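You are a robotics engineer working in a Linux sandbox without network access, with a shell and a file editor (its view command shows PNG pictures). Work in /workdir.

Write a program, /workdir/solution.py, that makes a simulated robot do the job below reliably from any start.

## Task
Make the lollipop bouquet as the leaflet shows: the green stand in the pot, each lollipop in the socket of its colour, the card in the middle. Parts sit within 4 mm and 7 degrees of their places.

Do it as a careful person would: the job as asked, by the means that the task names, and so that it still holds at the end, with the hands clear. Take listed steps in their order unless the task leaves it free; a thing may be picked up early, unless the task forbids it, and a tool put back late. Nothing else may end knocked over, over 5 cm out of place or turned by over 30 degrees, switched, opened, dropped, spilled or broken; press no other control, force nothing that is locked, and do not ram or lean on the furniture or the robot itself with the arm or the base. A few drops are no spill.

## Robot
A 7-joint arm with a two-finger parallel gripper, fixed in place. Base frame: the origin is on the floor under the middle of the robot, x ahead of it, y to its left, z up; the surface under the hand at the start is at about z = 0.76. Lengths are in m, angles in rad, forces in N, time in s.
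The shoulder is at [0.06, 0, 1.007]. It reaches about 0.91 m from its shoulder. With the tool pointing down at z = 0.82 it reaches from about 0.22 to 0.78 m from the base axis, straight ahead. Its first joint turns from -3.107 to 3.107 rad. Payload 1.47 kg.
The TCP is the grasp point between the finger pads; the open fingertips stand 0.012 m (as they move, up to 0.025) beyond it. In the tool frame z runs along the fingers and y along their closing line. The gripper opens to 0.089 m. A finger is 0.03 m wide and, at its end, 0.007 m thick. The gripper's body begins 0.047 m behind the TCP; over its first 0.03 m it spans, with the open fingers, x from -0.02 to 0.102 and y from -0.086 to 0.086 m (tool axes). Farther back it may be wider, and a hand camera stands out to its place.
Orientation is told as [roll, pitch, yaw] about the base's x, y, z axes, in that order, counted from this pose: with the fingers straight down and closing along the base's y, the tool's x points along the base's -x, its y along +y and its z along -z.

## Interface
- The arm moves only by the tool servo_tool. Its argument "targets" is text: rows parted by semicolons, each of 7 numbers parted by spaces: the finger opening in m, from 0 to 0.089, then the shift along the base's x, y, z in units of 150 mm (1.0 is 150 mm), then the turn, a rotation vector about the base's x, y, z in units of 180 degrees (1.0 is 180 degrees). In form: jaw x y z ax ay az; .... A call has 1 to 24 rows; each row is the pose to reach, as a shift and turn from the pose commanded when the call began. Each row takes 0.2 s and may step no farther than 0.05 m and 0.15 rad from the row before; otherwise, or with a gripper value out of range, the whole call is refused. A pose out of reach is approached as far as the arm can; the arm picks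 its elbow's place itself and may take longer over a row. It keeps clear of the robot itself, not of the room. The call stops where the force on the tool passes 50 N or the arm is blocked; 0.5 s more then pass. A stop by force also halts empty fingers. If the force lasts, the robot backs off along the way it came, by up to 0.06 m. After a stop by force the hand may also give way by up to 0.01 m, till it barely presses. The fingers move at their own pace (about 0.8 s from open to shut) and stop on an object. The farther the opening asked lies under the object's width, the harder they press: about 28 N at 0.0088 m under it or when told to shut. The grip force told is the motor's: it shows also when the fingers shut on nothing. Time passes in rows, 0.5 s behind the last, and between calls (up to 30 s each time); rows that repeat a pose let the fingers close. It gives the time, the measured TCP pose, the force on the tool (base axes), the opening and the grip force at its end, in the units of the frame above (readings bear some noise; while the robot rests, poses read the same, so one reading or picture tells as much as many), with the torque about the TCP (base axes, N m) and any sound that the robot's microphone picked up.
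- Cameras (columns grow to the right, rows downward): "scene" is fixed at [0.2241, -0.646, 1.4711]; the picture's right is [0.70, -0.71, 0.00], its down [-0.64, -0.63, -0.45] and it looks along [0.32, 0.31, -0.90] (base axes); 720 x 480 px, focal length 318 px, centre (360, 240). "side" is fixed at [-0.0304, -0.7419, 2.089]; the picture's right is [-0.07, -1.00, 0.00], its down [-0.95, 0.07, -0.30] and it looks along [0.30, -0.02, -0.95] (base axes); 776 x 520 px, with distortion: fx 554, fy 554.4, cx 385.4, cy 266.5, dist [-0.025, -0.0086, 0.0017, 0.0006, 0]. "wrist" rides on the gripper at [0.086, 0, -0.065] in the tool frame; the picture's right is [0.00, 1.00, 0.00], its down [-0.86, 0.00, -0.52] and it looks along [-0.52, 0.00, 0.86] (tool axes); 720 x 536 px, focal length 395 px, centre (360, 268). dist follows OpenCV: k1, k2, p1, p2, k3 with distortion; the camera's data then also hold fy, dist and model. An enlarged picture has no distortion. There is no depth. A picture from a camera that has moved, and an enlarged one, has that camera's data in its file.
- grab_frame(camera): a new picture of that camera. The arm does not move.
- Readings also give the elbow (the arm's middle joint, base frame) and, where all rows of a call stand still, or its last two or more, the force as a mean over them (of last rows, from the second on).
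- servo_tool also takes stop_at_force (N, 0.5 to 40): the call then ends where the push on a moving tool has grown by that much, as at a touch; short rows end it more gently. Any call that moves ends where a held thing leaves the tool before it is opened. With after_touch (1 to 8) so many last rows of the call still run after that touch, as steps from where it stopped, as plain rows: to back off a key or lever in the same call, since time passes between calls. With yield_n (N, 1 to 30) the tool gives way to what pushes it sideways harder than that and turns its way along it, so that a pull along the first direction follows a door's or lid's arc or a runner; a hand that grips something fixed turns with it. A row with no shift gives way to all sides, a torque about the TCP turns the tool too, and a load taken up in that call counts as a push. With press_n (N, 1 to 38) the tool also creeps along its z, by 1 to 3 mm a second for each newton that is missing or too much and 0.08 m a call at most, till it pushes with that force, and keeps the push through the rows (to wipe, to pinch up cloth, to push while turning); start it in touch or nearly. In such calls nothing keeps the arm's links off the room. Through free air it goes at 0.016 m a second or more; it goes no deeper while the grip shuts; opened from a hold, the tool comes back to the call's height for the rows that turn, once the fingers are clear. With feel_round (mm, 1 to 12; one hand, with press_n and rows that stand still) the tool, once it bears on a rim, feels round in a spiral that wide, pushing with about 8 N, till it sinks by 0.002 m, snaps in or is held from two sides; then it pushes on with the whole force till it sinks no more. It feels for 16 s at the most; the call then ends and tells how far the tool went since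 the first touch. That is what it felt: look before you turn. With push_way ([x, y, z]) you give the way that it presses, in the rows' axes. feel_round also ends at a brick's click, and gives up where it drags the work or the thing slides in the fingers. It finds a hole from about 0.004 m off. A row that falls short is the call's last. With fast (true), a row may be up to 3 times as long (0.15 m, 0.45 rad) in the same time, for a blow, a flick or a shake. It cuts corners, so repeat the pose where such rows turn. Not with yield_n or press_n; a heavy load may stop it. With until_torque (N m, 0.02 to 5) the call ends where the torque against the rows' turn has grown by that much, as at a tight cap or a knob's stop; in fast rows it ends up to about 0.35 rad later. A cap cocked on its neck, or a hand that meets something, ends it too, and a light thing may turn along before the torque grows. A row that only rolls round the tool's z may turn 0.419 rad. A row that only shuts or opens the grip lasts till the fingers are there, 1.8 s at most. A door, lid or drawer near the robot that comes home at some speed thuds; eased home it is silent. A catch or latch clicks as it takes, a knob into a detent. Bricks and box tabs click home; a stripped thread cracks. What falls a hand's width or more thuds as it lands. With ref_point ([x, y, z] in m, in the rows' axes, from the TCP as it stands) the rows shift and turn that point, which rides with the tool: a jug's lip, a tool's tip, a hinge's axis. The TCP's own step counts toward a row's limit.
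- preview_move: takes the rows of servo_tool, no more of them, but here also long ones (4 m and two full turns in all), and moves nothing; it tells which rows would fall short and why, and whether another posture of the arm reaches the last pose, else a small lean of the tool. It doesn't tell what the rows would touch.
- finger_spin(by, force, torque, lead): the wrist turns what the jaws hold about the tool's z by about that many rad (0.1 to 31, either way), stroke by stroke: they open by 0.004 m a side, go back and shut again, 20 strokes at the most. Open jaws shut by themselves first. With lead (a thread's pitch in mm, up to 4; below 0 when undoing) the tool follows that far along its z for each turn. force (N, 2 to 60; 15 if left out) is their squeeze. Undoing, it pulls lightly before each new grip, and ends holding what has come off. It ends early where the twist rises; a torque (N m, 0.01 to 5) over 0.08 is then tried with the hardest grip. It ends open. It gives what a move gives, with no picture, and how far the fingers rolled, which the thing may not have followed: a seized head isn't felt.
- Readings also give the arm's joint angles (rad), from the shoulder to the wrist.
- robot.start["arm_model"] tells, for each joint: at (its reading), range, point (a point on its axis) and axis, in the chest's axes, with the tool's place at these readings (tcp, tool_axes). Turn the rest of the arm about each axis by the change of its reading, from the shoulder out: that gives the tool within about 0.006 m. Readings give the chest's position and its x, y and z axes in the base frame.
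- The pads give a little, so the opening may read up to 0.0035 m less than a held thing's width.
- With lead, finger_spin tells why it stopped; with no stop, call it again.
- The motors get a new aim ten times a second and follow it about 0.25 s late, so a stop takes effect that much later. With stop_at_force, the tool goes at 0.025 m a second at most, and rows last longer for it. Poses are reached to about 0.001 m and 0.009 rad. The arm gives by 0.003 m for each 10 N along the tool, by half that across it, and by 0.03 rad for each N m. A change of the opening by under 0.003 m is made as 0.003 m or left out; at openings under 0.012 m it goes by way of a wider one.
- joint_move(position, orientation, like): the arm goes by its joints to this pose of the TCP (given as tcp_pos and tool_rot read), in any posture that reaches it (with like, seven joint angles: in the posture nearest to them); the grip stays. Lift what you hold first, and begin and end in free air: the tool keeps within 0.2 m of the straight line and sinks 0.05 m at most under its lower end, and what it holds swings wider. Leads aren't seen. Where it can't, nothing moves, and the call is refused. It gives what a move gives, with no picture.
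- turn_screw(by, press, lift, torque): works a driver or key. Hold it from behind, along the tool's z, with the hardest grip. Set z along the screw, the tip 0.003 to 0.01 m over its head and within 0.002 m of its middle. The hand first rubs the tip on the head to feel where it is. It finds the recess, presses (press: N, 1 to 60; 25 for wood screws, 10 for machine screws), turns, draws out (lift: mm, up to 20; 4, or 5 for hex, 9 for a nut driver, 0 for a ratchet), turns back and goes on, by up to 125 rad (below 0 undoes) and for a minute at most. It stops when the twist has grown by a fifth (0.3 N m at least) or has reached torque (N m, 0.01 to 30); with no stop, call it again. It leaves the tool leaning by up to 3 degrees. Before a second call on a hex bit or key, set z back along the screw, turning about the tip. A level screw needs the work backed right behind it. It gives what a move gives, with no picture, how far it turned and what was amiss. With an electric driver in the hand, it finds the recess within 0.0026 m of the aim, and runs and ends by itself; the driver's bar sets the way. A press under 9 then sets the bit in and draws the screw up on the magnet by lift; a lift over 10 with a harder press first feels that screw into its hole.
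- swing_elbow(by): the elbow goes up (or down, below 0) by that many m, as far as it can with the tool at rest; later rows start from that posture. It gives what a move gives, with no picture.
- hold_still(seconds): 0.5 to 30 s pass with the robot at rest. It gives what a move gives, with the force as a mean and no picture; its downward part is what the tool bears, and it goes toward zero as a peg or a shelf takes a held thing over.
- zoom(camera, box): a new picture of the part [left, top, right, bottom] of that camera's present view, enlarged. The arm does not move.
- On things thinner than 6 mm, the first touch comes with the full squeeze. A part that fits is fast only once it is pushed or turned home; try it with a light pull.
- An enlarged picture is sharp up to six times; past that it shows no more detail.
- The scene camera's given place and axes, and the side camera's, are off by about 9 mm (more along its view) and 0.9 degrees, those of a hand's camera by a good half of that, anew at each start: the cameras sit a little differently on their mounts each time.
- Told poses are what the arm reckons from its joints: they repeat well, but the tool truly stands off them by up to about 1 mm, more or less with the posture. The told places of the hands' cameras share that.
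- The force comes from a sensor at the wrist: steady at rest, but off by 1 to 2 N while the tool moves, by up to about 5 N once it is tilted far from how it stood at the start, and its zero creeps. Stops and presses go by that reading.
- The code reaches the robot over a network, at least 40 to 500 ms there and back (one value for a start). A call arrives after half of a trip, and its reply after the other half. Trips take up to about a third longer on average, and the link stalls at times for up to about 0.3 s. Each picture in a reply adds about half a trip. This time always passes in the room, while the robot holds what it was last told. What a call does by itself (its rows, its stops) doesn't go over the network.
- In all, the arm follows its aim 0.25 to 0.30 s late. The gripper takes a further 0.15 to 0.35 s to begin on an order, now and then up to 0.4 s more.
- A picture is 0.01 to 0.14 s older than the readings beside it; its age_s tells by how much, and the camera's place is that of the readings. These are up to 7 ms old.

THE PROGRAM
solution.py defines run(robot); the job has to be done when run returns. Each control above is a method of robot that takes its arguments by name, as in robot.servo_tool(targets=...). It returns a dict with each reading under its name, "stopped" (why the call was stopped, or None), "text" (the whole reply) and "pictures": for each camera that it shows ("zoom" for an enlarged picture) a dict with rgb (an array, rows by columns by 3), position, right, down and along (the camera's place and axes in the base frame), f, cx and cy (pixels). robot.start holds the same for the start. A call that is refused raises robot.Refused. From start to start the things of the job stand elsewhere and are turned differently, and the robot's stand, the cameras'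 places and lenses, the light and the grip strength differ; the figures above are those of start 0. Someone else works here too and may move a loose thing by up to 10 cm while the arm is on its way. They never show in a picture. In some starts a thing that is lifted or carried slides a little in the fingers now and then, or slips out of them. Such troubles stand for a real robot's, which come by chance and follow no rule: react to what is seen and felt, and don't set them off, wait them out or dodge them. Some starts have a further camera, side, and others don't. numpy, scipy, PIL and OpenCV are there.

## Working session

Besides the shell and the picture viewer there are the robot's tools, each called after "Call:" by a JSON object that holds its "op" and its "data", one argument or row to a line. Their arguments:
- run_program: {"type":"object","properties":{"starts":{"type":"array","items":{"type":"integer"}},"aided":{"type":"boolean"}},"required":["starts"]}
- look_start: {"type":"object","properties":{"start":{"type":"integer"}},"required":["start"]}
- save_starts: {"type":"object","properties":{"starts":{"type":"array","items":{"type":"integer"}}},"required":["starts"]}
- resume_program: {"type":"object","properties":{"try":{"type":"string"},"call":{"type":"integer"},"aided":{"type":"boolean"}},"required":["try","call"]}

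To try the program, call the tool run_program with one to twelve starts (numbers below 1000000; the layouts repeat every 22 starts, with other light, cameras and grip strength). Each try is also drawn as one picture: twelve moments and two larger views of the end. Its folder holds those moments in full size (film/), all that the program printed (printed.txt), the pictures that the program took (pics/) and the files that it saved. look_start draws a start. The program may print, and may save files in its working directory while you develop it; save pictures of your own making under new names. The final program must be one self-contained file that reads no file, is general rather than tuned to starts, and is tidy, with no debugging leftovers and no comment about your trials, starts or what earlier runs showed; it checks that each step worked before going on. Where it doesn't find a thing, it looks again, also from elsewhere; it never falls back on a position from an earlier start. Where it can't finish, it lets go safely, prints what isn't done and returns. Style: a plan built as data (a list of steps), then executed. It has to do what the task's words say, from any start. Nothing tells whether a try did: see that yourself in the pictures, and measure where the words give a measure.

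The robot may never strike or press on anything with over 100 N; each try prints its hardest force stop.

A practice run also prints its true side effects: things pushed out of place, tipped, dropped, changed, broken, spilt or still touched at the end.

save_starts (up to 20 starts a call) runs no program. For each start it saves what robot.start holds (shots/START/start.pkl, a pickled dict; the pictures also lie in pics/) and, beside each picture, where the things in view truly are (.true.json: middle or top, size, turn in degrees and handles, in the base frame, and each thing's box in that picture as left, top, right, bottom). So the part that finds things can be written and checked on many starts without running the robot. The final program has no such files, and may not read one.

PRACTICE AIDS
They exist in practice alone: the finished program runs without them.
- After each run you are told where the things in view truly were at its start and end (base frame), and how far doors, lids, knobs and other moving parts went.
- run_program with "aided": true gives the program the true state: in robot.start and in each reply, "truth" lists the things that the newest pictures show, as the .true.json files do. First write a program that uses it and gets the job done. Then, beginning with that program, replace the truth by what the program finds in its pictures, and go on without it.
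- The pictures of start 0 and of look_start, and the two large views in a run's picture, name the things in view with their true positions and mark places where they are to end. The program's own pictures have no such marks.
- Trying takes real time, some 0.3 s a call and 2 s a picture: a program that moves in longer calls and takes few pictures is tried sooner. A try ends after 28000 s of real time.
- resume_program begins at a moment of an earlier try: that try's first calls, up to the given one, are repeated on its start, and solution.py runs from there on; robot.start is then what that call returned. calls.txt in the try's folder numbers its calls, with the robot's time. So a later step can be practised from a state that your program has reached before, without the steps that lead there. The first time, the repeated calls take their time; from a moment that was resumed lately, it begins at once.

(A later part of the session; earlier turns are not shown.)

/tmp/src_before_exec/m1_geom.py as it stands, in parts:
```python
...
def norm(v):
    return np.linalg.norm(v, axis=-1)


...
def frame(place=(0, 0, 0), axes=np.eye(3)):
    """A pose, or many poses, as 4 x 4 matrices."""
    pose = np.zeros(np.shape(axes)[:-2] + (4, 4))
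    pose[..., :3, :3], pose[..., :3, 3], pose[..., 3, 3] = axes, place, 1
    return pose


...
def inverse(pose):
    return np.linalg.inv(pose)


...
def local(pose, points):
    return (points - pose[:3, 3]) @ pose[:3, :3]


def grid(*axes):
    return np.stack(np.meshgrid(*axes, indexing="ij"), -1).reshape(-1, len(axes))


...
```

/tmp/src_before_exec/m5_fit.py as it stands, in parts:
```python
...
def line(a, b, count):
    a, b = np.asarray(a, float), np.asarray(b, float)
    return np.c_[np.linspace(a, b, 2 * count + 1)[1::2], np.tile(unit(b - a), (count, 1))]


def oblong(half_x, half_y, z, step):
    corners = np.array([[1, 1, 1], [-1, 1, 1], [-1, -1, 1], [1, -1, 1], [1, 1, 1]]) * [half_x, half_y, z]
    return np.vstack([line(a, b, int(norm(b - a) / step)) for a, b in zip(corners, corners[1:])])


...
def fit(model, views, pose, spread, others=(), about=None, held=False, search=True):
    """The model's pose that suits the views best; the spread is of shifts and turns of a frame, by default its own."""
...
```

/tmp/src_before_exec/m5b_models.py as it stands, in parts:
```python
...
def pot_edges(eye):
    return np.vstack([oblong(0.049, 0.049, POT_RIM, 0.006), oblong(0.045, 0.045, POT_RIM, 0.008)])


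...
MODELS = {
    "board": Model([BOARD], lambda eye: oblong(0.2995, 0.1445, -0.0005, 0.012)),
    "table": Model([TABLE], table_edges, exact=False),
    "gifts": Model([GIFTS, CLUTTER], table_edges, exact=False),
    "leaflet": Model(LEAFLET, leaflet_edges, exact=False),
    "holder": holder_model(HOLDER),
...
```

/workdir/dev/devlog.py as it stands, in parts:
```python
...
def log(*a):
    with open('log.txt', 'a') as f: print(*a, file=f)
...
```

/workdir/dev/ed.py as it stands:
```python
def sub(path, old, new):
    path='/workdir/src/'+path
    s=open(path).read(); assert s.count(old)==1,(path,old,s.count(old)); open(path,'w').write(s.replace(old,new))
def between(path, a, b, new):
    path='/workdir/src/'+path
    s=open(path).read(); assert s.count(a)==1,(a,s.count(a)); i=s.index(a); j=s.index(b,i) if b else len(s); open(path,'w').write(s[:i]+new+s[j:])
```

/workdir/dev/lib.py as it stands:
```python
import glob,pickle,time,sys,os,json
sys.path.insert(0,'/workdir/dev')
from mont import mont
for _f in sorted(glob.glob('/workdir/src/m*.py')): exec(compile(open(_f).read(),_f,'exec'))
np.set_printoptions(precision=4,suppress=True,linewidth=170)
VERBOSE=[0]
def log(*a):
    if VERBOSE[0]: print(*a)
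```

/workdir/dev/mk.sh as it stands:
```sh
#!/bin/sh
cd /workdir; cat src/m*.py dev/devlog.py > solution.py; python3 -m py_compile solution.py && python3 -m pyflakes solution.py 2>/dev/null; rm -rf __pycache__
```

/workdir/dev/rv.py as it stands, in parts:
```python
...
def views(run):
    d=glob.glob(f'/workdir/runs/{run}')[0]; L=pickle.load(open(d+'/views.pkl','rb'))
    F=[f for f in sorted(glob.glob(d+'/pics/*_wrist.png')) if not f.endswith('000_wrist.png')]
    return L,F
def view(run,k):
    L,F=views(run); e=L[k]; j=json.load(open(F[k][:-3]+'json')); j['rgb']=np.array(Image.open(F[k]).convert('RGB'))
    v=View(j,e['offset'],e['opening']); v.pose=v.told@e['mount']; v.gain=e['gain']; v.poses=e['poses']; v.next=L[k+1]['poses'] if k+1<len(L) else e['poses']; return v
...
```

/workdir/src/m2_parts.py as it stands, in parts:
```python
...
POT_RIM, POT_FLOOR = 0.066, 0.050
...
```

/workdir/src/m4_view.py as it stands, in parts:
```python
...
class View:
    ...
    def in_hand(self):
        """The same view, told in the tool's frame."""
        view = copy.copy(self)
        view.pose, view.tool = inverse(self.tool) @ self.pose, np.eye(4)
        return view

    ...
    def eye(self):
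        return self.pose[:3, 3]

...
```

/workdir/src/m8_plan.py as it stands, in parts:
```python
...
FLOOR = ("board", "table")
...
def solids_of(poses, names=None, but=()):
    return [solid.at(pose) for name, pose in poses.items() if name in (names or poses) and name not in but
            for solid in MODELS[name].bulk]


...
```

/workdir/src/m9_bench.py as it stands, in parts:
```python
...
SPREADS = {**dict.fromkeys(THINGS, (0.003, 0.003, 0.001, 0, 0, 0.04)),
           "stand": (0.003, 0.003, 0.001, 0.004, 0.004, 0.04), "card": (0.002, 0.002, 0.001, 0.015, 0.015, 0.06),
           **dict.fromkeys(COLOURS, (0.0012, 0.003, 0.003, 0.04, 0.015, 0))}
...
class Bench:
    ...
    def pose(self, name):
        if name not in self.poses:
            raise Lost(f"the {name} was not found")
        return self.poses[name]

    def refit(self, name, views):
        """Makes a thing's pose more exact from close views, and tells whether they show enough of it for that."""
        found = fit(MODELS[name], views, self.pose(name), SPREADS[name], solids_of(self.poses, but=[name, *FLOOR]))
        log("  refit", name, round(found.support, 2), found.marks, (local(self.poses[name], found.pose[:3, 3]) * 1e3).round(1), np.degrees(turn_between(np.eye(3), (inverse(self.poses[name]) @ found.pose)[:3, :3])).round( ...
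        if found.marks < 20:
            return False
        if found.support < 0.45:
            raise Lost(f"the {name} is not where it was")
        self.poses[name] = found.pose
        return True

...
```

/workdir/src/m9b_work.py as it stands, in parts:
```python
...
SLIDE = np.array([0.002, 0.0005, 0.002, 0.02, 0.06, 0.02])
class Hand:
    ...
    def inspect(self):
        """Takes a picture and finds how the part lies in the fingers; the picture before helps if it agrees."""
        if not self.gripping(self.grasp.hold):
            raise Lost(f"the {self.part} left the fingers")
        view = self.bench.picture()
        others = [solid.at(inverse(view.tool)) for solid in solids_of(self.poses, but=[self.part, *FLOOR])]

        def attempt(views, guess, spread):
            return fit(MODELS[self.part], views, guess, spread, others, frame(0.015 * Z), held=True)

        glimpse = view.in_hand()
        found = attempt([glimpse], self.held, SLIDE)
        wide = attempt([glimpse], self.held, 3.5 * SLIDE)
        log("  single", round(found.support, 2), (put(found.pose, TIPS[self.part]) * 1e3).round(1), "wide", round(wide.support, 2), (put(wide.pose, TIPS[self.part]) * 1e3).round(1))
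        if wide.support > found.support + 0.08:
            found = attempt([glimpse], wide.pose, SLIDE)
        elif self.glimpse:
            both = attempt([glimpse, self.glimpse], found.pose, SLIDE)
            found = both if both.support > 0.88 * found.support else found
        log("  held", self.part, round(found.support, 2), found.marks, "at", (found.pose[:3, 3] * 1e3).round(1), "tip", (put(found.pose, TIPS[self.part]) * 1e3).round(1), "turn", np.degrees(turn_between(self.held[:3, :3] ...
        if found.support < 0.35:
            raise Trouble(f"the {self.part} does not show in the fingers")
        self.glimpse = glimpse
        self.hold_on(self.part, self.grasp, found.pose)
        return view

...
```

Call:
{"op": "run_program", "data": {
  "starts": [2,4]
}}

```text
start 2: the program ran to its end; ended at 460 s after 268 calls; force stops 0; side effects: none; picture: runs/015_start2/film.png
truly, at the start (base frame, m): pink flower pot middle [0.354, -0.529, 0.802], turned -32.0 degrees; green stand middle [0.203, -0.564, 0.801], turned -173.0 degrees; red lollipop middle [0.678, -0.328, 0.769], turned -134.0 degrees; yellow lollipop middle [0.376, -0.373, 0.778], turned -66.0 degrees; blue lollipop middle [0.47, -0.546, 0.778], turned -59.0 degrees; orange lollipop middle [0.643, -0.41, 0.778], turned 103.0 degrees; purple lollipop middle [0.48, -0.318, 0.778], turned -78.0 degrees; round greeting card middle [0.273, -0.741, 0.867], turned -135.0 degrees; grey work board middle [0.4, -0.527, 0.764], turned -135.0 degrees; lollipop holder middle [0.534, -0.392, 0.784], turned -135.0 degrees
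truly, at the end (base frame, m): pink flower pot middle [0.354, -0.529, 0.802], turned -32.0 degrees; green stand middle [0.354, -0.528, 0.851], turned -122.0 degrees; red lollipop middle [0.317, -0.506, 0.888], turned 154.0 degrees; yellow lollipop middle [0.321, -0.556, 0.888], turned 73.0 degrees; blue lollipop middle [0.369, -0.568, 0.888], turned -22.0 degrees; orange lollipop middle [0.396, -0.525, 0.888], turned -27.0 degrees; purple lollipop middle [0.364, -0.486, 0.888], turned -83.0 degrees; round greeting card middle [0.354, -0.528, 0.917], turned -122.0 degrees; grey work board middle [0.4, -0.527, 0.764], turned -135.0 degrees; lollipop holder middle [0.534, -0.392, 0.784], turned -135.0 degrees; card holder middle [0.272, -0.739, 0.784], turned -135.0 degrees
truly, parts that move: upper blank right front tab turns from 90 (shut) to 0 (open) degrees: -0 at the start, -0 to -0 on the way, -0 at the end
The bouquet is done.

start 4: the program ran to its end; ended at 462 s after 259 calls; force stops 0; side effects: none; picture: runs/015_start4/film.png
truly, at the start (base frame, m): pink flower pot middle [0.417, -0.488, 0.802], turned -68.0 degrees; green stand middle [0.245, -0.683, 0.801], turned 101.0 degrees; red lollipop middle [0.691, -0.213, 0.769], turned -173.0 degrees; yellow lollipop middle [0.597, -0.277, 0.777], turned -61.0 degrees; blue lollipop middle [0.382, -0.591, 0.778], turned -126.0 degrees; orange lollipop middle [0.519, -0.288, 0.773], turned -172.0 degrees; purple lollipop middle [0.518, -0.544, 0.778], turned 163.0 degrees; round greeting card middle [0.344, -0.741, 0.867], turned -135.0 degrees
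truly, at the end (base frame, m): pink flower pot middle [0.417, -0.488, 0.802], turned -68.0 degrees; green stand middle [0.418, -0.488, 0.851], turned -158.0 degrees; red lollipop middle [0.402, -0.448, 0.888], turned 166.0 degrees; yellow lollipop middle [0.375, -0.492, 0.888], turned 117.0 degrees; blue lollipop middle [0.408, -0.53, 0.888], turned -15.0 degrees; orange lollipop middle [0.455, -0.511, 0.888], turned -27.0 degrees; purple lollipop middle [0.451, -0.46, 0.888], turned -60.0 degrees; round greeting card middle [0.418, -0.488, 0.917], turned -158.0 degrees; grey work board middle [0.47, -0.527, 0.764], turned -135.0 degrees; lollipop holder middle [0.605, -0.392, 0.784], turned -135.0 degrees
The bouquet is done.
```

```bash
cat > /workdir/dev/sum.sh <<'EOF'
#!/bin/sh
grep -h '^== \|^plan\|^push\|^  seat\|left the tool\|^<run_path>\|^refused\|None$\|Error' /workdir/runs/$1/log.txt | cut -c1-${2:-130}
EOF
chmod +x /workdir/dev/sum.sh; ls /workdir/runs | tail -2
```

```text
015_start2
015_start4
```

```bash
cd /workdir; dev/sum.sh 015_start2; echo; dev/sum.sh 015_start4
```

```text
== carry stand pot 1 0.036 2.0 3.95
push stand short -0.1 [-0.4  1.1  3.1]
  seat stand [-0.3  0.4  0. ] [ 0.1 -0.1  0.2]
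  seat stand [-0.1  0.8  0.1] [ 0.1 -0.2  0.2]
plan red 0 3.87
== carry red stand 0 0.046 2.0 3.87
push red short -0.4 [ 0.1 -0.3  5. ]
  seat red [0.9 0.  0.2] [-0.1  0.5 -0.1]
  seat red [0.2 0.8 0.6] [ 1.7  0.3 -0.1]
plan yellow 0 3.57
== carry yellow stand 0 0.046 1.93 3.57
push yellow short -0.4 [ 1.4 -1.7  3.3]
  seat yellow [ 0.7 -0.3  0.1] [ 0.2  0.7 -0.1]
  seat yellow [ 1.4 -1.2  1. ] [-0.4  0.2 -0.1]
plan blue 0 None
  seat blue [87.5 77.  94.2] [-19.1  80.   -3.8]
plan orange 0 None
  seat orange [-281.8   37.7   30.3] [ 0.2 68.5  4.1]
plan purple 0 3.85
== carry purple stand 0 0.046 2.0 3.85
push purple short -0.3 [-1.7  0.7  3.6]
  seat purple [ 0.7 -0.   0.2] [ 0.1  0.1 -0.1]
  seat purple [ 0.6 -1.2 -0.1] [-1.8 -0.1 -0.1]
plan blue 1 None
== carry blue board 1 0.014 0.52 2.48
push blue short -1.6 [0.1 0.1 2.2]
  seat blue [-149.8  129.    98. ] [-16.7  91.8  -3.6]
plan orange 1 None
== carry orange board 0 0.046 1.17 3.07
push orange short -1.9 [ 2.  -1.7  0.5]
  seat orange [-221.2  105.4   74.7] [11.9 70.7  2.9]
plan blue 2 3.89
== carry blue stand 0 0.046 2.0 3.89
push blue short -0.5 [-0.5 -0.5  1.4]
  seat blue [ 1.4 -0.3  0.2] [-0.   0.6  0. ]
  seat blue [ 0.3  0.6 -0.9] [1.  1.8 0. ]
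plan orange 2 3.31
== carry orange stand 0 0.046 1.64 3.31
push orange short -0.3 [-0.9 -1.3  0.6]
  seat orange [ 0.4 -0.3  0.1] [-0.   0.  -0.1]
  seat orange [ 0.4  1.2 -0.2] [ 1.7 -0.4 -0.1]
== carry card stand 1 0.02 1.92 3.14
push card short -2.9 [ 1.7 -0.8  0.3]
  seat card [-0.1 -0.2  2.6] [0.1 0.3 0. ]
  seat card [-0.5  0.5  2.7] [  0.1  -0.2 -36.2]
== turn -36.2 3.2 0 2.0
  seat card [-0.1  0.  -0.6] [0.1 0.1 0.4]

== carry stand pot 1 0.036 1.86 3.74
push stand short 15.5 [0.1 0.  1.7]
  seat stand [-4.4 -4.  16. ] [-0.2  0.2 -0.1]
push stand short 14.7 [ 0.1 -0.4  1.4]
  seat stand [-0.6 -4.4 15. ] [-1.  -0.1 -0.1]
push stand short -0.3 [0.7 0.  3.3]
  seat stand [-0.3  0.7  0.2] [ 0.1  0.1 -0.1]
  seat stand [-0.1  0.4  0.1] [ 0.1 -0.1 -0.1]
plan red 0 3.9
== carry red stand 0 0.046 2.0 3.9
push red short -0.3 [0.5 1.1 6.5]
  seat red [-0.  -0.   0.2] [0.  0.  0.1]
  seat red [-2.1  0.4  0.1] [0.9 1.9 0.1]
plan yellow 0 3.6
== carry yellow stand 0 0.046 1.86 3.6
push yellow short -0.1 [-1.1  2.4  8.1]
  seat yellow [ 0.  -0.5 -0. ] [-0.1  0.5 -0.3]
  seat yellow [0.8 0.4 0.3] [ 0.4  0.1 -0.3]
plan blue 0 3.88
== carry blue stand 0 0.046 2.0 3.88
push blue short -0.2 [-0.8 -1.7  1.6]
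  seat blue [-0.4 -0.1 -0.1] [-0.2 -0.6 -0.2]
  seat blue [-1.1  0.1 -0.4] [ 0.5  1.2 -0.2]
plan orange 0 3.69
== carry orange stand 0 0.046 2.0 3.69
push orange short -0.2 [-0.2 -0.8  1. ]
  seat orange [-0.1 -0.2  0. ] [-0.1 -0.   0. ]
  seat orange [-0.2  1.  -0.1] [2.  0.2 0. ]
plan purple 0 3.06
== carry purple stand 0 0.046 1.26 3.06
refused it found no way there; nothing moved
push purple short -0.2 [-0.1  0.   0.6]
  seat purple [ 0.6  0.2 -0.1] [ 0.  -0.1  0.1]
  seat purple [ 1.  -0.3  0.2] [-0.5 -0.7  0.1]
== carry card stand 1 0.02 1.92 3.08
push card short -2.4 [-1.8  1.4 -1.5]
  seat card [ 0.4 -0.4  2.6] [ 0.3 -0.3 -0.2]
  seat card [-0.4  0.4  0.1] [ -0.   -0.1 -36.5]
== turn -36.5 3.2 0 2.0
  seat card [ 0.   0.5 -0.1] [ 0.3 -0.   0.2]
```

View /workdir/runs/015_start4/film.png

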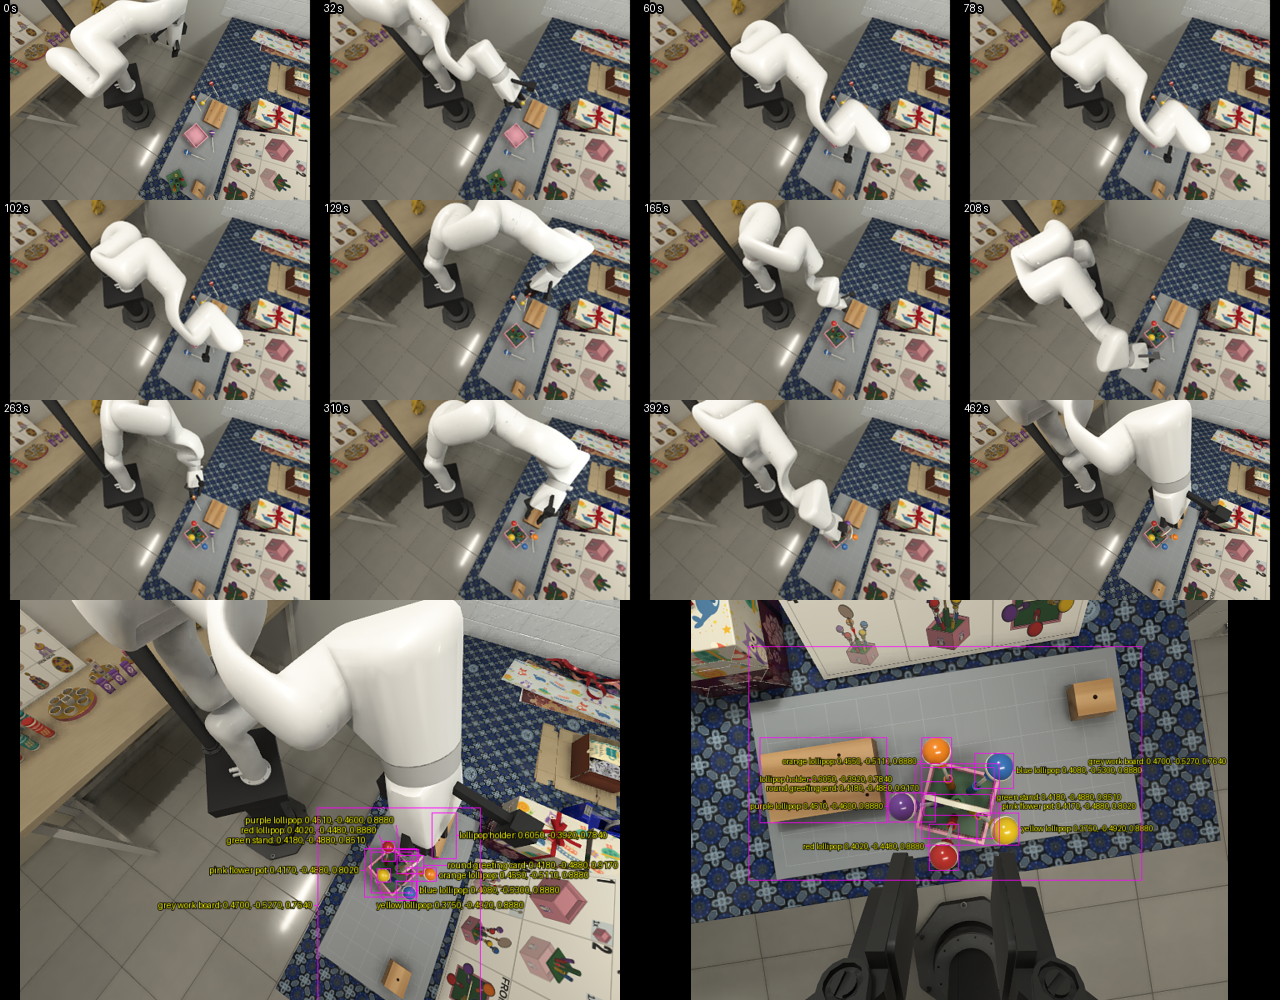

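```bash
cd /workdir; grep -v '^    \.\|^jump off\|^  find\|^  guesses' runs/015_start4/log.txt | sed -n '17,75p' | cut -c1-150; rm -f pics/a.png; python3 dev/rv.py 015_start4 9 10 11 12 o
```

```text
== carry stand pot 1 0.036 1.86 3.74
  picture 6
  refit stand 0.84 256 [-0.5  0.6 -0.8] [-0.   0.1 -0.1] doubt [0.1 0.1 0.2 2.  2.  1.6]
  picture 7
  refit stand 0.84 502 [-0.  -0.1  0. ] [-0.  0. -0.] doubt [0.1 0.1 0.1 1.4 1.4 1.1]
  picture 8
  single 0.86 [ 7.4 -0.2 71.2] wide 0.86 [ 7.4 -0.2 71.2]
  held stand 0.86 176 at [ 7.4 -0.2 71.2] tip [ 7.4 -0.2 71.2] turn [ 0.2  0.  -0.2]
  picture 9
  single 0.81 [ 7.6 -0.1 71.1] wide 0.81 [ 7.6 -0.1 71.1]
  held stand 0.83 352 at [ 7.5 -0.1 71.2] tip [ 7.5 -0.1 71.2] turn [-0.  0. -0.]
  refit pot 0.79 64 [-0.5 -0.3  0. ] [0. 0. 0.] doubt [0.1 0.1 0.4 0.  0.  2.5]
  picture 10
  single 0.87 [ 7.5 -0.1 71.1] wide 0.87 [ 7.5 -0.1 71.1]
  held stand 0.84 352 at [ 7.5 -0.1 71.1] tip [ 7.5 -0.1 71.1] turn [-0.1 -0.   0. ]
  refit pot 0.82 48 [-4.1  0.2 -0.4] [ 0.  0. -0.] doubt [0.1 0.1 0.4 0.  0.  2. ]
  picture 11
  single 0.87 [ 7.5 -0.1 71.1] wide 0.87 [ 7.5 -0.1 71.1]
  held stand 0.87 352 at [ 7.5 -0.1 71.1] tip [ 7.5 -0.1 71.1] turn [ 0. -0.  0.]
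  refit pot 0.82 58 [ 4.2 -0.2  0.3] [ 0.  0. -0.] doubt [0.1 0.1 0.3 0.  0.  1.7]
  picture 12
  single 0.87 [ 7.5 -0.1 71.1] wide 0.87 [ 7.5 -0.1 71.1]
  held stand 0.87 352 at [ 7.5 -0.1 71.1] tip [ 7.5 -0.1 71.1] turn [-0. -0. -0.]
  refit pot 0.82 45 [-4.1  0.2 -0. ] [0. 0. 0.] doubt [0.2 0.1 0.6 0.  0.  2.1]
  picture 13
  single 0.87 [ 7.5 -0.1 71.1] wide 0.87 [ 7.5 -0.1 71.1]
  held stand 0.87 350 at [ 7.5 -0.1 71.1] tip [ 7.5 -0.1 71.1] turn [-0. -0. -0.]
  refit pot 0.77 45 [0.3 3.9 0.3] [ 0.  0. -0.] doubt [0.2 0.2 1.  0.  0.  2.1]
push stand short 15.5 [0.1 0.  1.7]
  picture 14
  single 0.86 [ 7.5 -0.1 71.1] wide 0.86 [ 7.5 -0.1 71.1]
  held stand 0.86 176 at [ 7.5 -0.1 71.1] tip [ 7.5 -0.1 71.1] turn [0.1 0.  0. ]
  refit pot 0.89 60 [ 3.9 -3.8 -0.1] [0. 0. 0.] doubt [0.1 0.1 0.3 0.  0.  1.6]
  seat stand [-4.4 -4.  16. ] [-0.2  0.2 -0.1]
  picture 15
  single 0.79 [ 7.6 -0.1 71.1] wide 0.79 [ 7.6 -0.1 71.1]
  held stand 0.82 352 at [ 7.5 -0.1 71.1] tip [ 7.5 -0.1 71.1] turn [ 0.   0.1 -0. ]
  refit pot 0.8 64 [ 0.1  0.1 -0.3] [0. 0. 0.] doubt [0.1 0.1 0.4 0.  0.  2.4]
  picture 16
  single 0.88 [ 7.5 -0.1 71.1] wide 0.88 [ 7.5 -0.1 71.1]
  held stand 0.83 352 at [ 7.5 -0.1 71.1] tip [ 7.5 -0.1 71.1] turn [-0. -0.  0.]
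  refit pot 0.83 45 [-4.1 -0.2  0.1] [ 0.  0. -0.] doubt [0.1 0.1 0.6 0.  0.  2.1]
  picture 17
  single 0.86 [ 7.5 -0.1 71.1] wide 0.86 [ 7.5 -0.1 71.1]
  held stand 0.87 352 at [ 7.5 -0.1 71.1] tip [ 7.5 -0.1 71.1] turn [-0. -0.  0.]
  refit pot 0.74 56 [0.  0.1 0.1] [ 0.  0. -0.] doubt [0.1 0.1 0.4 0.  0.  2. ]
push stand short 14.7 [ 0.1 -0.4  1.4]
  picture 18
  single 0.89 [ 6.8  0.6 71.1] wide 0.89 [ 6.8  0.6 71.1]
  held stand 0.89 175 at [ 6.8  0.6 71.1] tip [ 6.8  0.6 71.1] turn [-0.7 -0.7  0.5]
  refit pot 0.87 63 [ 4.  -0.2 -0.2] [ 0.  0. -0.] doubt [0.1 0.1 0.2 0.  0.  1.6]
  seat stand [-0.6 -4.4 15. ] [-1.  -0.1 -0.1]
  picture 19
  single 0.8 [ 6.8  0.6 71.1] wide 0.8 [ 6.8  0.6 71.1]
  held stand 0.84 350 at [ 6.8  0.6 71.1] tip [ 6.8  0.6 71.1] turn [ 0.  0. -0.]
  refit pot 0.79 64 [-0.2 -0.5  0. ] [0. 0. 0.] doubt [0.1 0.1 0.4 0.  0.  2.5]
  picture 20
  single 0.89 [ 6.7  0.5 71.1] wide 0.89 [ 6.7  0.5 71.1]
  held stand 0.84 350 at [ 6.7  0.5 71.1] tip [ 6.7  0.5 71.1] turn [ 0.  -0.1  0. ]
```

View /workdir/pics/a.png

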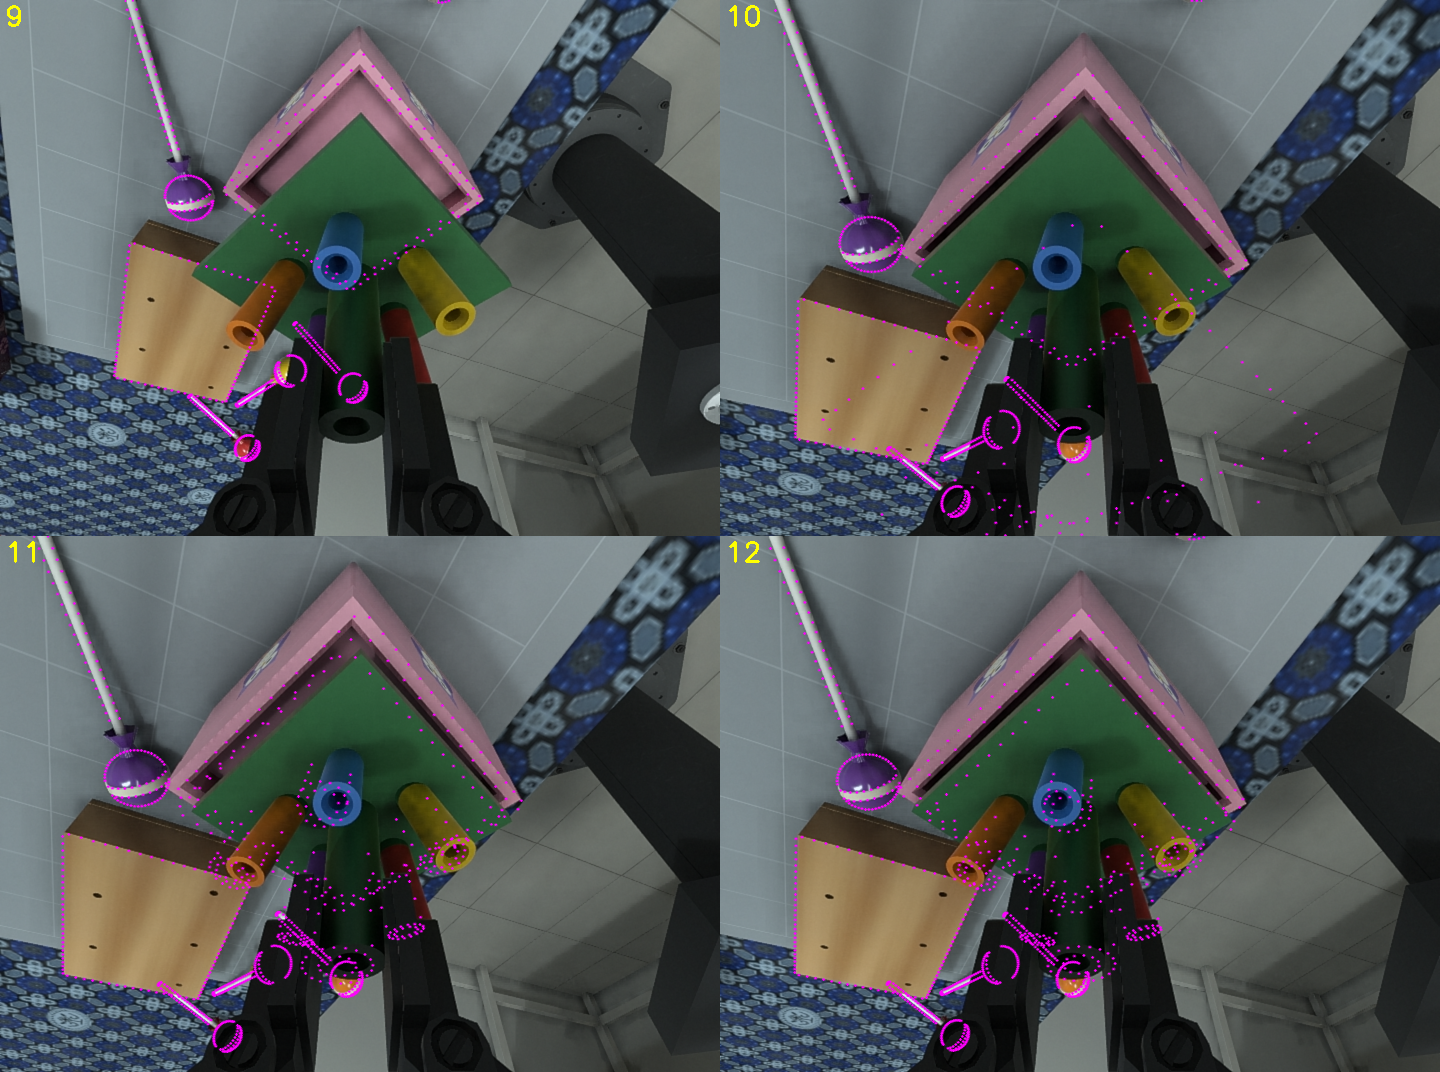

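```bash
cd /workdir; python3 - <<'EOF'
import sys; sys.path.insert(0,'/workdir/dev')
from ed import *
sub('m5b_models.py','''    return np.vstack([oblong(0.049, 0.049, POT_RIM, 0.006), oblong(0.045, 0.045, POT_RIM, 0.008)])
''','''    corners = [line((x, y, 0.004), (x, y, POT_RIM), 10) for x, y in grid(*[(-0.049, 0.049)] * 2)
               if (eye[0] / x > 1) != (eye[1] / y > 1)]
    return np.vstack([oblong(0.049, 0.049, POT_RIM, 0.006), oblong(0.045, 0.045, POT_RIM, 0.008),
                      oblong(0.049, 0.049, 0, 0.008), *corners])
''')
s=open('/workdir/src/m5_fit.py').read()
s+='''

def track(model, views, pose, spread, *others, **options):
    """Like fit, but it stays near the given pose unless one farther off suits the views clearly better."""
    near, far = (fit(model, views, pose, share * np.array(spread), *others, **options) for share in (0.4, 1.3))
    log("    track", round(near.support, 2), round(far.support, 2), near.marks, far.marks, round(norm(near.pose[:3, 3] - far.pose[:3, 3]) * 1e3, 1))
    if far.support < near.support + 0.07 or far.marks < 0.6 * near.marks:
        return near
    return fit(model, views, far.pose, 0.4 * np.array(spread), *others, **options)
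'''
open('/workdir/src/m5_fit.py','w').write(s)
EOF
cat > /tmp/t1.py <<'EOF'
import sys; sys.path.insert(0,'/workdir/dev')
from rv import *
VERBOSE[0]=1
run='015_start4'; P0=view(run,8).poses
L,F=views(run)
for k in (9,10,11,12,13,14,16,18):
    v=view(run,k); P=dict(v.next if k not in(13,) else v.next); 
    held=inverse(view(run,12).tool)@view(run,13).poses['stand']
    P['stand']=v.tool@held
    for d in ([0,0,0],[.001,.001,0],[.004,0,0],[0,-.004,0]):
        f=track(MODELS['pot'],[v],P0['pot']@frame(d),SPREADS['pot'],solids_of(P,but=['pot',*FLOOR]))
        print(k,d,round(f.support,2),f.marks,(local(P0['pot'],f.pose[:3,3])*1e3).round(1))
EOF
python3 /tmp/t1.py | paste - - | cut -c1-140
```

```text
    track 0.81 0.81 107 107 0.1	9 [0, 0, 0] 0.81 107 [-0.6 -0.3 -0. ]
    track 0.81 0.81 107 107 0.1	9 [0.001, 0.001, 0] 0.81 107 [-0.5 -0.3 -0. ]
    track 0.81 0.81 107 107 0.1	9 [0.004, 0, 0] 0.81 107 [-0.5 -0.3 -0. ]
    track 0.81 0.81 107 107 0.1	9 [0, -0.004, 0] 0.81 107 [-0.5 -0.3 -0. ]
    track 0.78 0.78 101 101 0.1	10 [0, 0, 0] 0.78 101 [-0.6 -0.2 -0.1]
    track 0.78 0.78 101 101 0.1	10 [0.001, 0.001, 0] 0.78 101 [-0.6 -0.2 -0.1]
    track 0.78 0.78 101 101 0.1	10 [0.004, 0, 0] 0.78 101 [-0.5 -0.2 -0. ]
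    track 0.78 0.78 101 101 0.1	10 [0, -0.004, 0] 0.78 101 [-0.6 -0.2 -0. ]
    track 0.82 0.82 102 102 0.1	11 [0, 0, 0] 0.82 102 [-0.5 -0.4 -0.1]
    track 0.82 0.82 102 102 0.1	11 [0.001, 0.001, 0] 0.82 102 [-0.5 -0.4 -0.1]
    track 0.51 0.82 103 102 4.0	11 [0.004, 0, 0] 0.82 102 [-0.5 -0.4 -0.2]
    track 0.82 0.82 102 102 0.1	11 [0, -0.004, 0] 0.82 102 [-0.4 -0.4 -0.1]
    track 0.76 0.76 100 100 0.1	12 [0, 0, 0] 0.76 100 [-0.6 -0.2 -0.1]
    track 0.76 0.76 100 100 0.1	12 [0.001, 0.001, 0] 0.76 100 [-0.6 -0.2 -0.1]
    track 0.76 0.76 100 100 0.2	12 [0.004, 0, 0] 0.76 100 [-0.6 -0.2 -0.1]
    track 0.76 0.76 100 100 0.2	12 [0, -0.004, 0] 0.76 100 [-0.6 -0.2 -0.1]
    track 0.81 0.81 102 102 0.0	13 [0, 0, 0] 0.81 102 [-0.3 -0.3 -0.1]
    track 0.81 0.81 102 102 0.0	13 [0.001, 0.001, 0] 0.81 102 [-0.3 -0.3 -0.1]
    track 0.81 0.81 102 102 0.1	13 [0.004, 0, 0] 0.81 102 [-0.2 -0.3 -0. ]
    track 0.81 0.81 102 102 0.1	13 [0, -0.004, 0] 0.81 102 [-0.3 -0.3 -0. ]
    track 0.87 0.87 104 104 0.0	14 [0, 0, 0] 0.87 104 [-0.5 -0.1  0. ]
    track 0.86 0.87 104 104 0.0	14 [0.001, 0.001, 0] 0.86 104 [-0.5 -0.1  0. ]
    track 0.55 0.87 104 104 4.0	14 [0.004, 0, 0] 0.87 104 [-0.5 -0.1  0. ]
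    track 0.86 0.87 104 104 0.0	14 [0, -0.004, 0] 0.86 104 [-0.5 -0.1  0. ]
    track 0.78 0.78 100 100 0.1	16 [0, 0, 0] 0.78 100 [-0.5 -0.2 -0.1]
    track 0.78 0.78 100 100 0.1	16 [0.001, 0.001, 0] 0.78 100 [-0.5 -0.2 -0.1]
    track 0.78 0.78 100 100 0.1	16 [0.004, 0, 0] 0.78 100 [-0.5 -0.2 -0.1]
    track 0.78 0.78 100 100 0.1	16 [0, -0.004, 0] 0.78 100 [-0.5 -0.2 -0.1]
    track 0.85 0.85 107 107 0.1	18 [0, 0, 0] 0.85 107 [-0.4 -0.2 -0.1]
    track 0.85 0.85 107 107 0.0	18 [0.001, 0.001, 0] 0.85 107 [-0.4 -0.2 -0.1]
    track 0.56 0.85 108 107 4.0	18 [0.004, 0, 0] 0.85 107 [-0.5 -0.2 -0.2]
    track 0.85 0.85 107 107 0.1	18 [0, -0.004, 0] 0.85 107 [-0.4 -0.2 -0.1]
```

```bash
cd /workdir; python3 - <<'EOF'
import sys; sys.path.insert(0,'/workdir/dev')
from ed import *
sub('m9_bench.py','found = fit(MODELS[name], views, self.pose(name), SPREADS[name]','found = track(MODELS[name], views, self.pose(name), SPREADS[name]')
between('m9b_work.py','\n        def attempt(views','        log("  held"','''        model, glimpse, pads = MODELS[self.part], view.in_hand(), frame(0.015 * Z)
        found = track(model, [glimpse], self.held, 2.5 * SLIDE, others, pads, held=True)
        if self.glimpse:
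            both = fit(model, [glimpse, self.glimpse], found.pose, SLIDE, others, pads, held=True)
            found = both if both.support > 0.88 * found.support else found
''')
EOF
dev/mk.sh; cat > dev/sum.py <<'EOF'
import sys,re,glob
for d in sorted(sum((glob.glob('/workdir/runs/'+a) for a in sys.argv[1:]),[])):
    out=[]; seat=None
    for l in open(d+'/log.txt'):
        l=l.rstrip()
        if l.startswith('== carry'):
            w=l.split(); out.append(f"\n {w[2]}>{' '.join(w[3:-4])} h{w[-4]} {w[-2]}/{w[-1]}")
        elif l.startswith('== turn'): out.append('\n turn '+l.split()[2])
        elif l.startswith('push'): 
            s=float(l.split()[3]); out.append(' ok' if s<2 else f' SHORT{s}')
        elif 'left the tool' in l: out.append(' SLIP@'+l.split()[1])
        elif l.startswith('<run_path>'): out.append(' !'+l.split(': ',1)[1])
        elif l.startswith('refused'): out.append(' refused')
        elif l.startswith('found') and l.endswith('None'): out.append(' ?'+l.split()[1])
        elif l.startswith('  held'):
            t=[abs(float(x)) for x in re.findall(r'-?[\d.]+',l.split('turn')[1])]
            if max(t)>3.5: out.append(f' turned{max(t)}')
            if float(l.split()[2])<0.6: out.append(' held'+l.split()[2])
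        elif l.startswith('  refit'):
            w=l.replace('card holder','cardholder').split(); t=[abs(float(x)) for x in re.findall(r'-?[\d.]+',l.split('[')[1])]
            if float(w[2])<0.6 or int(w[3])<30: out.append(f' refit:{w[1]},{w[2]},{w[3]}')
            elif max(t)>4.5: out.append(f' moved:{w[1]},{max(t)}')
        elif l.startswith('    .') and 'stopped' in l and 'as was asked' not in l: out.append(' STOP:'+l.split(']')[2][:70])
    print(d.split('/')[-1],''.join(out).replace('\n',' |'))
EOF
python3 dev/sum.py '015*'
```

```text
015_start2  | stand>pot h1 2.0/3.95 ok | red>stand h0 2.0/3.87 ok | yellow>stand h0 1.93/3.57 ok | purple>stand h0 2.0/3.85 ok | blue>board h1 0.52/2.48 ok | orange>board h0 1.17/3.07 ok | blue>stand h0 2.0/3.89 ok | orange>stand h0 1.64/3.31 ok | card>stand h1 1.92/3.14 ok | turn -36.2
015_start4  | stand>pot h1 1.86/3.74 SHORT15.5 SHORT14.7 ok | red>stand h0 2.0/3.9 ok | yellow>stand h0 1.86/3.6 ok | blue>stand h0 2.0/3.88 ok | orange>stand h0 2.0/3.69 ok | purple>stand h0 1.26/3.06 refused ok | card>stand h1 1.92/3.08 ok | turn -36.5
```

Call:
{"op": "run_program", "data": {
  "starts": [1,3,5,6]
}}

```text
start 1: the program ran to its end; ended at 477 s after 272 calls; force stops 0; side effects: none; picture: runs/016_start1/film.png
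truly, at the start (base frame, m): pink flower pot middle [0.362, -0.569, 0.802], turned 127.0 degrees; green stand middle [0.141, -0.674, 0.801], turned 106.0 degrees; red lollipop middle [0.522, -0.28, 0.774], turned 148.0 degrees; yellow lollipop middle [0.254, -0.529, 0.777], turned 31.0 degrees; blue lollipop middle [0.426, -0.47, 0.778], turned 41.0 degrees; orange lollipop middle [0.296, -0.468, 0.777], turned -147.0 degrees; purple lollipop middle [0.628, -0.407, 0.774], turned -45.0 degrees; round greeting card middle [0.247, -0.768, 0.867], turned -135.0 degrees
truly, at the end (base frame, m): pink flower pot middle [0.362, -0.569, 0.802], turned 127.0 degrees; green stand middle [0.361, -0.569, 0.851], turned -143.0 degrees; red lollipop middle [0.336, -0.534, 0.888], turned 150.0 degrees; yellow lollipop middle [0.321, -0.583, 0.888], turned 88.0 degrees; blue lollipop middle [0.362, -0.612, 0.888], turned -122.0 degrees; orange lollipop middle [0.402, -0.582, 0.888], turned -23.0 degrees; purple lollipop middle [0.386, -0.534, 0.888], turned -71.0 degrees; round greeting card middle [0.361, -0.57, 0.917], turned -143.0 degrees; grey work board middle [0.373, -0.554, 0.764], turned -135.0 degrees; lollipop holder middle [0.507, -0.419, 0.784], turned -135.0 degrees; leaflet middle [0.545, -0.746, 0.893], turned -135.0 degrees; card holder middle [0.247, -0.766, 0.784], turned -135.0 degrees
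Trouble with the green stand in the pot: the fingers missed the stand.
The bouquet is done.

start 3: the program ran to its end; ended at 463 s after 271 calls; force stops 0; side effects: none; picture: runs/016_start3/film.png
truly, at the start (base frame, m): pink flower pot middle [0.383, -0.535, 0.802], turned 58.0 degrees; green stand middle [0.156, -0.663, 0.801], turned -12.0 degrees; red lollipop middle [0.643, -0.425, 0.773], turned -7.0 degrees; yellow lollipop middle [0.622, -0.511, 0.78], turned 129.0 degrees; blue lollipop middle [0.587, -0.51, 0.777], turned 175.0 degrees; orange lollipop middle [0.357, -0.402, 0.777], turned -107.0 degrees; purple lollipop middle [0.465, -0.328, 0.778], turned -42.0 degrees; round greeting card middle [0.237, -0.776, 0.867], turned -135.0 degrees
truly, at the end (base frame, m): pink flower pot middle [0.383, -0.535, 0.802], turned 58.0 degrees; green stand middle [0.383, -0.536, 0.851], turned -122.0 degrees; red lollipop middle [0.346, -0.513, 0.888], turned -136.0 degrees; yellow lollipop middle [0.624, -0.514, 0.774], turned 130.0 degrees; blue lollipop middle [0.399, -0.575, 0.888], turned 68.0 degrees; orange lollipop middle [0.426, -0.532, 0.888], turned -53.0 degrees; purple lollipop middle [0.393, -0.494, 0.888], turned -84.0 degrees; round greeting card middle [0.237, -0.777, 0.867], turned -135.0 degrees; grey work board middle [0.364, -0.562, 0.764], turned -135.0 degrees; lollipop holder middle [0.499, -0.428, 0.784], turned -135.0 degrees; leaflet middle [0.518, -0.796, 0.893], turned -135.0 degrees
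truly, parts that move: upper blank right front tab turns from 90 (shut) to 0 (open) degrees: -0 at the start, -0 to -0 on the way, -0 at the end; lower blank right front tab turns from 90 (shut) to 0 (open) degrees: -0 at the start, -0 to -0 on the way, -0 at the end
Trouble with the green stand in the pot: the stand is not where it was.
Trouble with the yellow lollipop in its socket: the yellow has moved.
Trouble with the yellow lollipop in its socket: no grasp was found.
Trouble with the yellow lollipop in its socket: no grasp was found.
Trouble with the yellow lollipop in its socket: no grasp was found.
Trouble with the yellow lollipop in its socket: no grasp was found.
Trouble with the yellow lollipop in its socket: no grasp was found.
Not done: the yellow lollipop in its socket; the card in the middle; the card facing the red lollipop.

start 5: the program ran to its end; ended at 428 s after 245 calls; force stops 0; side effects: none; picture: runs/016_start5/film.png
truly, at the start (base frame, m): pink flower pot middle [0.254, -0.576, 0.802], turned 73.0 degrees; green stand middle [0.098, -0.707, 0.801], turned 161.0 degrees; red lollipop middle [0.532, -0.408, 0.778], turned -141.0 degrees; yellow lollipop middle [0.424, -0.35, 0.778], turned 111.0 degrees; blue lollipop middle [0.589, -0.496, 0.777], turned 137.0 degrees; orange lollipop middle [0.356, -0.503, 0.778], turned -126.0 degrees; purple lollipop middle [0.541, -0.519, 0.778], turned 153.0 degrees; round greeting card middle [0.196, -0.819, 0.867], turned -135.0 degrees; grey work board middle [0.322, -0.605, 0.764], turned -135.0 degrees; lollipop holder middle [0.456, -0.47, 0.784], turned -135.0 degrees
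truly, at the end (base frame, m): pink flower pot middle [0.254, -0.576, 0.802], turned 73.0 degrees; green stand middle [0.254, -0.576, 0.851], turned -107.0 degrees; red lollipop middle [0.213, -0.564, 0.888], turned 118.0 degrees; yellow lollipop middle [0.23, -0.612, 0.888], turned 27.0 degrees; blue lollipop middle [0.28, -0.611, 0.888], turned 59.0 degrees; orange lollipop middle [0.295, -0.562, 0.888], turned 21.0 degrees; purple lollipop middle [0.253, -0.533, 0.888], turned 171.0 degrees; round greeting card middle [0.254, -0.576, 0.917], turned -106.0 degrees; grey work board middle [0.322, -0.605, 0.764], turned -135.0 degrees; lollipop holder middle [0.456, -0.47, 0.784], turned -135.0 degrees
truly, parts that move: upper blank right front tab turns from 90 (shut) to 0 (open) degrees: -0 at the start, -0 to -0 on the way, -0 at the end; lower blank right front tab turns from 90 (shut) to 0 (open) degrees: -0 at the start, -0 to -0 on the way, -0 at the end
The bouquet is done.

start 6: the program ran to its end; ended at 495 s after 283 calls; force stops 0; side effects: none; picture: runs/016_start6/film.png
truly, at the start (base frame, m): pink flower pot middle [0.425, -0.485, 0.802], turned 132.0 degrees; green stand middle [0.214, -0.607, 0.801], turned -8.0 degrees; red lollipop middle [0.328, -0.382, 0.773], turned 57.0 degrees; yellow lollipop middle [0.75, -0.311, 0.769], turned 39.0 degrees; blue lollipop middle [0.49, -0.3, 0.778], turned 142.0 degrees; orange lollipop middle [0.352, -0.547, 0.778], turned -157.0 degrees; purple lollipop middle [0.296, -0.498, 0.778], turned 4.0 degrees; round greeting card middle [0.291, -0.724, 0.867], turned -133.0 degrees; grey work board middle [0.41, -0.505, 0.764], turned -133.0 degrees; lollipop holder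 middle [0.54, -0.366, 0.784], turned -133.0 degrees; card holder middle [0.29, -0.722, 0.784], turned -133.0 degrees
truly, at the end (base frame, m): pink flower pot middle [0.425, -0.485, 0.802], turned 132.0 degrees; green stand middle [0.426, -0.485, 0.851], turned -138.0 degrees; red lollipop middle [0.397, -0.453, 0.888], turned 93.0 degrees; yellow lollipop middle [0.387, -0.503, 0.888], turned 124.0 degrees; blue lollipop middle [0.43, -0.528, 0.888], turned -111.0 degrees; orange lollipop middle [0.468, -0.494, 0.888], turned -11.0 degrees; purple lollipop middle [0.448, -0.448, 0.888], turned -30.0 degrees; round greeting card middle [0.426, -0.485, 0.917], turned -138.0 degrees; grey work board middle [0.41, -0.505, 0.764], turned -133.0 degrees; lollipop holder middle [0.54, -0.366, 0.784], turned -133.0 degrees; leaflet middle [0.583, -0.714, 0.893], turned -134.0 degrees
truly, parts that move: upper blank right front tab turns from 90 (shut) to 0 (open) degrees: -0 at the start, -0 to -0 on the way, -0 at the end; lower blank right front tab turns from 90 (shut) to 0 (open) degrees: -0 at the start, -0 to -0 on the way, -0 at the end
Trouble with the yellow lollipop in its socket: a move was stopped.
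The bouquet is done.
```

```bash
cd /workdir; python3 dev/sum.py '016*'
```

```text
016_start1  | stand>pot h1 2.0/3.88 refit:stand,0.49,488 !the fingers missed the stand | stand>pot h1 1.9/3.77 ok | blue>stand h0 1.36/3.05 ok | orange>stand h0 1.56/3.34 ok | red>stand h0 -0.2/1.73 ok | yellow>board h1 -0.46/1.36 turned6.3 ok | purple>stand h0 -0.46/1.42 ok | yellow>stand h0 1.97/3.85 ok | card>stand h1 1.92/3.11 ok | turn -35.0
016_start3  | stand>pot h1 2.0/3.82 refit:stand,0.45,487 !the stand is not where it was | stand>pot h1 2.0/3.82 ok | red>stand h0 2.0/3.89 ok | orange>stand h0 1.29/3.1 ok | purple>stand h0 1.18/3.01 ok | blue>stand h0 0.86/2.77 refit:stand,0.89,16 ok | yellow>board h1 -1.81/-0.35 !the yellow has moved !no grasp was found !no grasp was found ?blue !no grasp was found !no grasp was found !no grasp was found
016_start5  | stand>pot h1 1.86/3.75 ok | yellow>stand h0 1.14/3.02 refit:stand,0.91,8 ok | orange>stand h0 2.0/3.77 ok | red>board h0 -0.94/0.97 ok | blue>stand h0 0.21/1.4 ok | purple>stand h0 -0.06/1.81 ok | red>stand h0 1.64/3.48 ok | card>stand h1 1.72/3.08 refit:stand,0.0,1 refit:stand,0.9,26 ok | turn 35.6
016_start6  | stand>pot h1 2.0/3.8 ok | red>stand h0 0.44/2.26 ok | blue>stand h0 1.44/3.32 ok | purple>stand h0 1.05/2.88 ok | red>stand h0 1.78/3.77 ok | yellow>board h1 -0.3/1.56 SLIP@269.1 !a move was stopped | orange>stand h0 -0.08/1.27 ok | yellow>stand h0 2.0/3.74 ok | card>stand h1 1.72/3.16 refit:stand,0.0,1 ok | turn -52.2
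```

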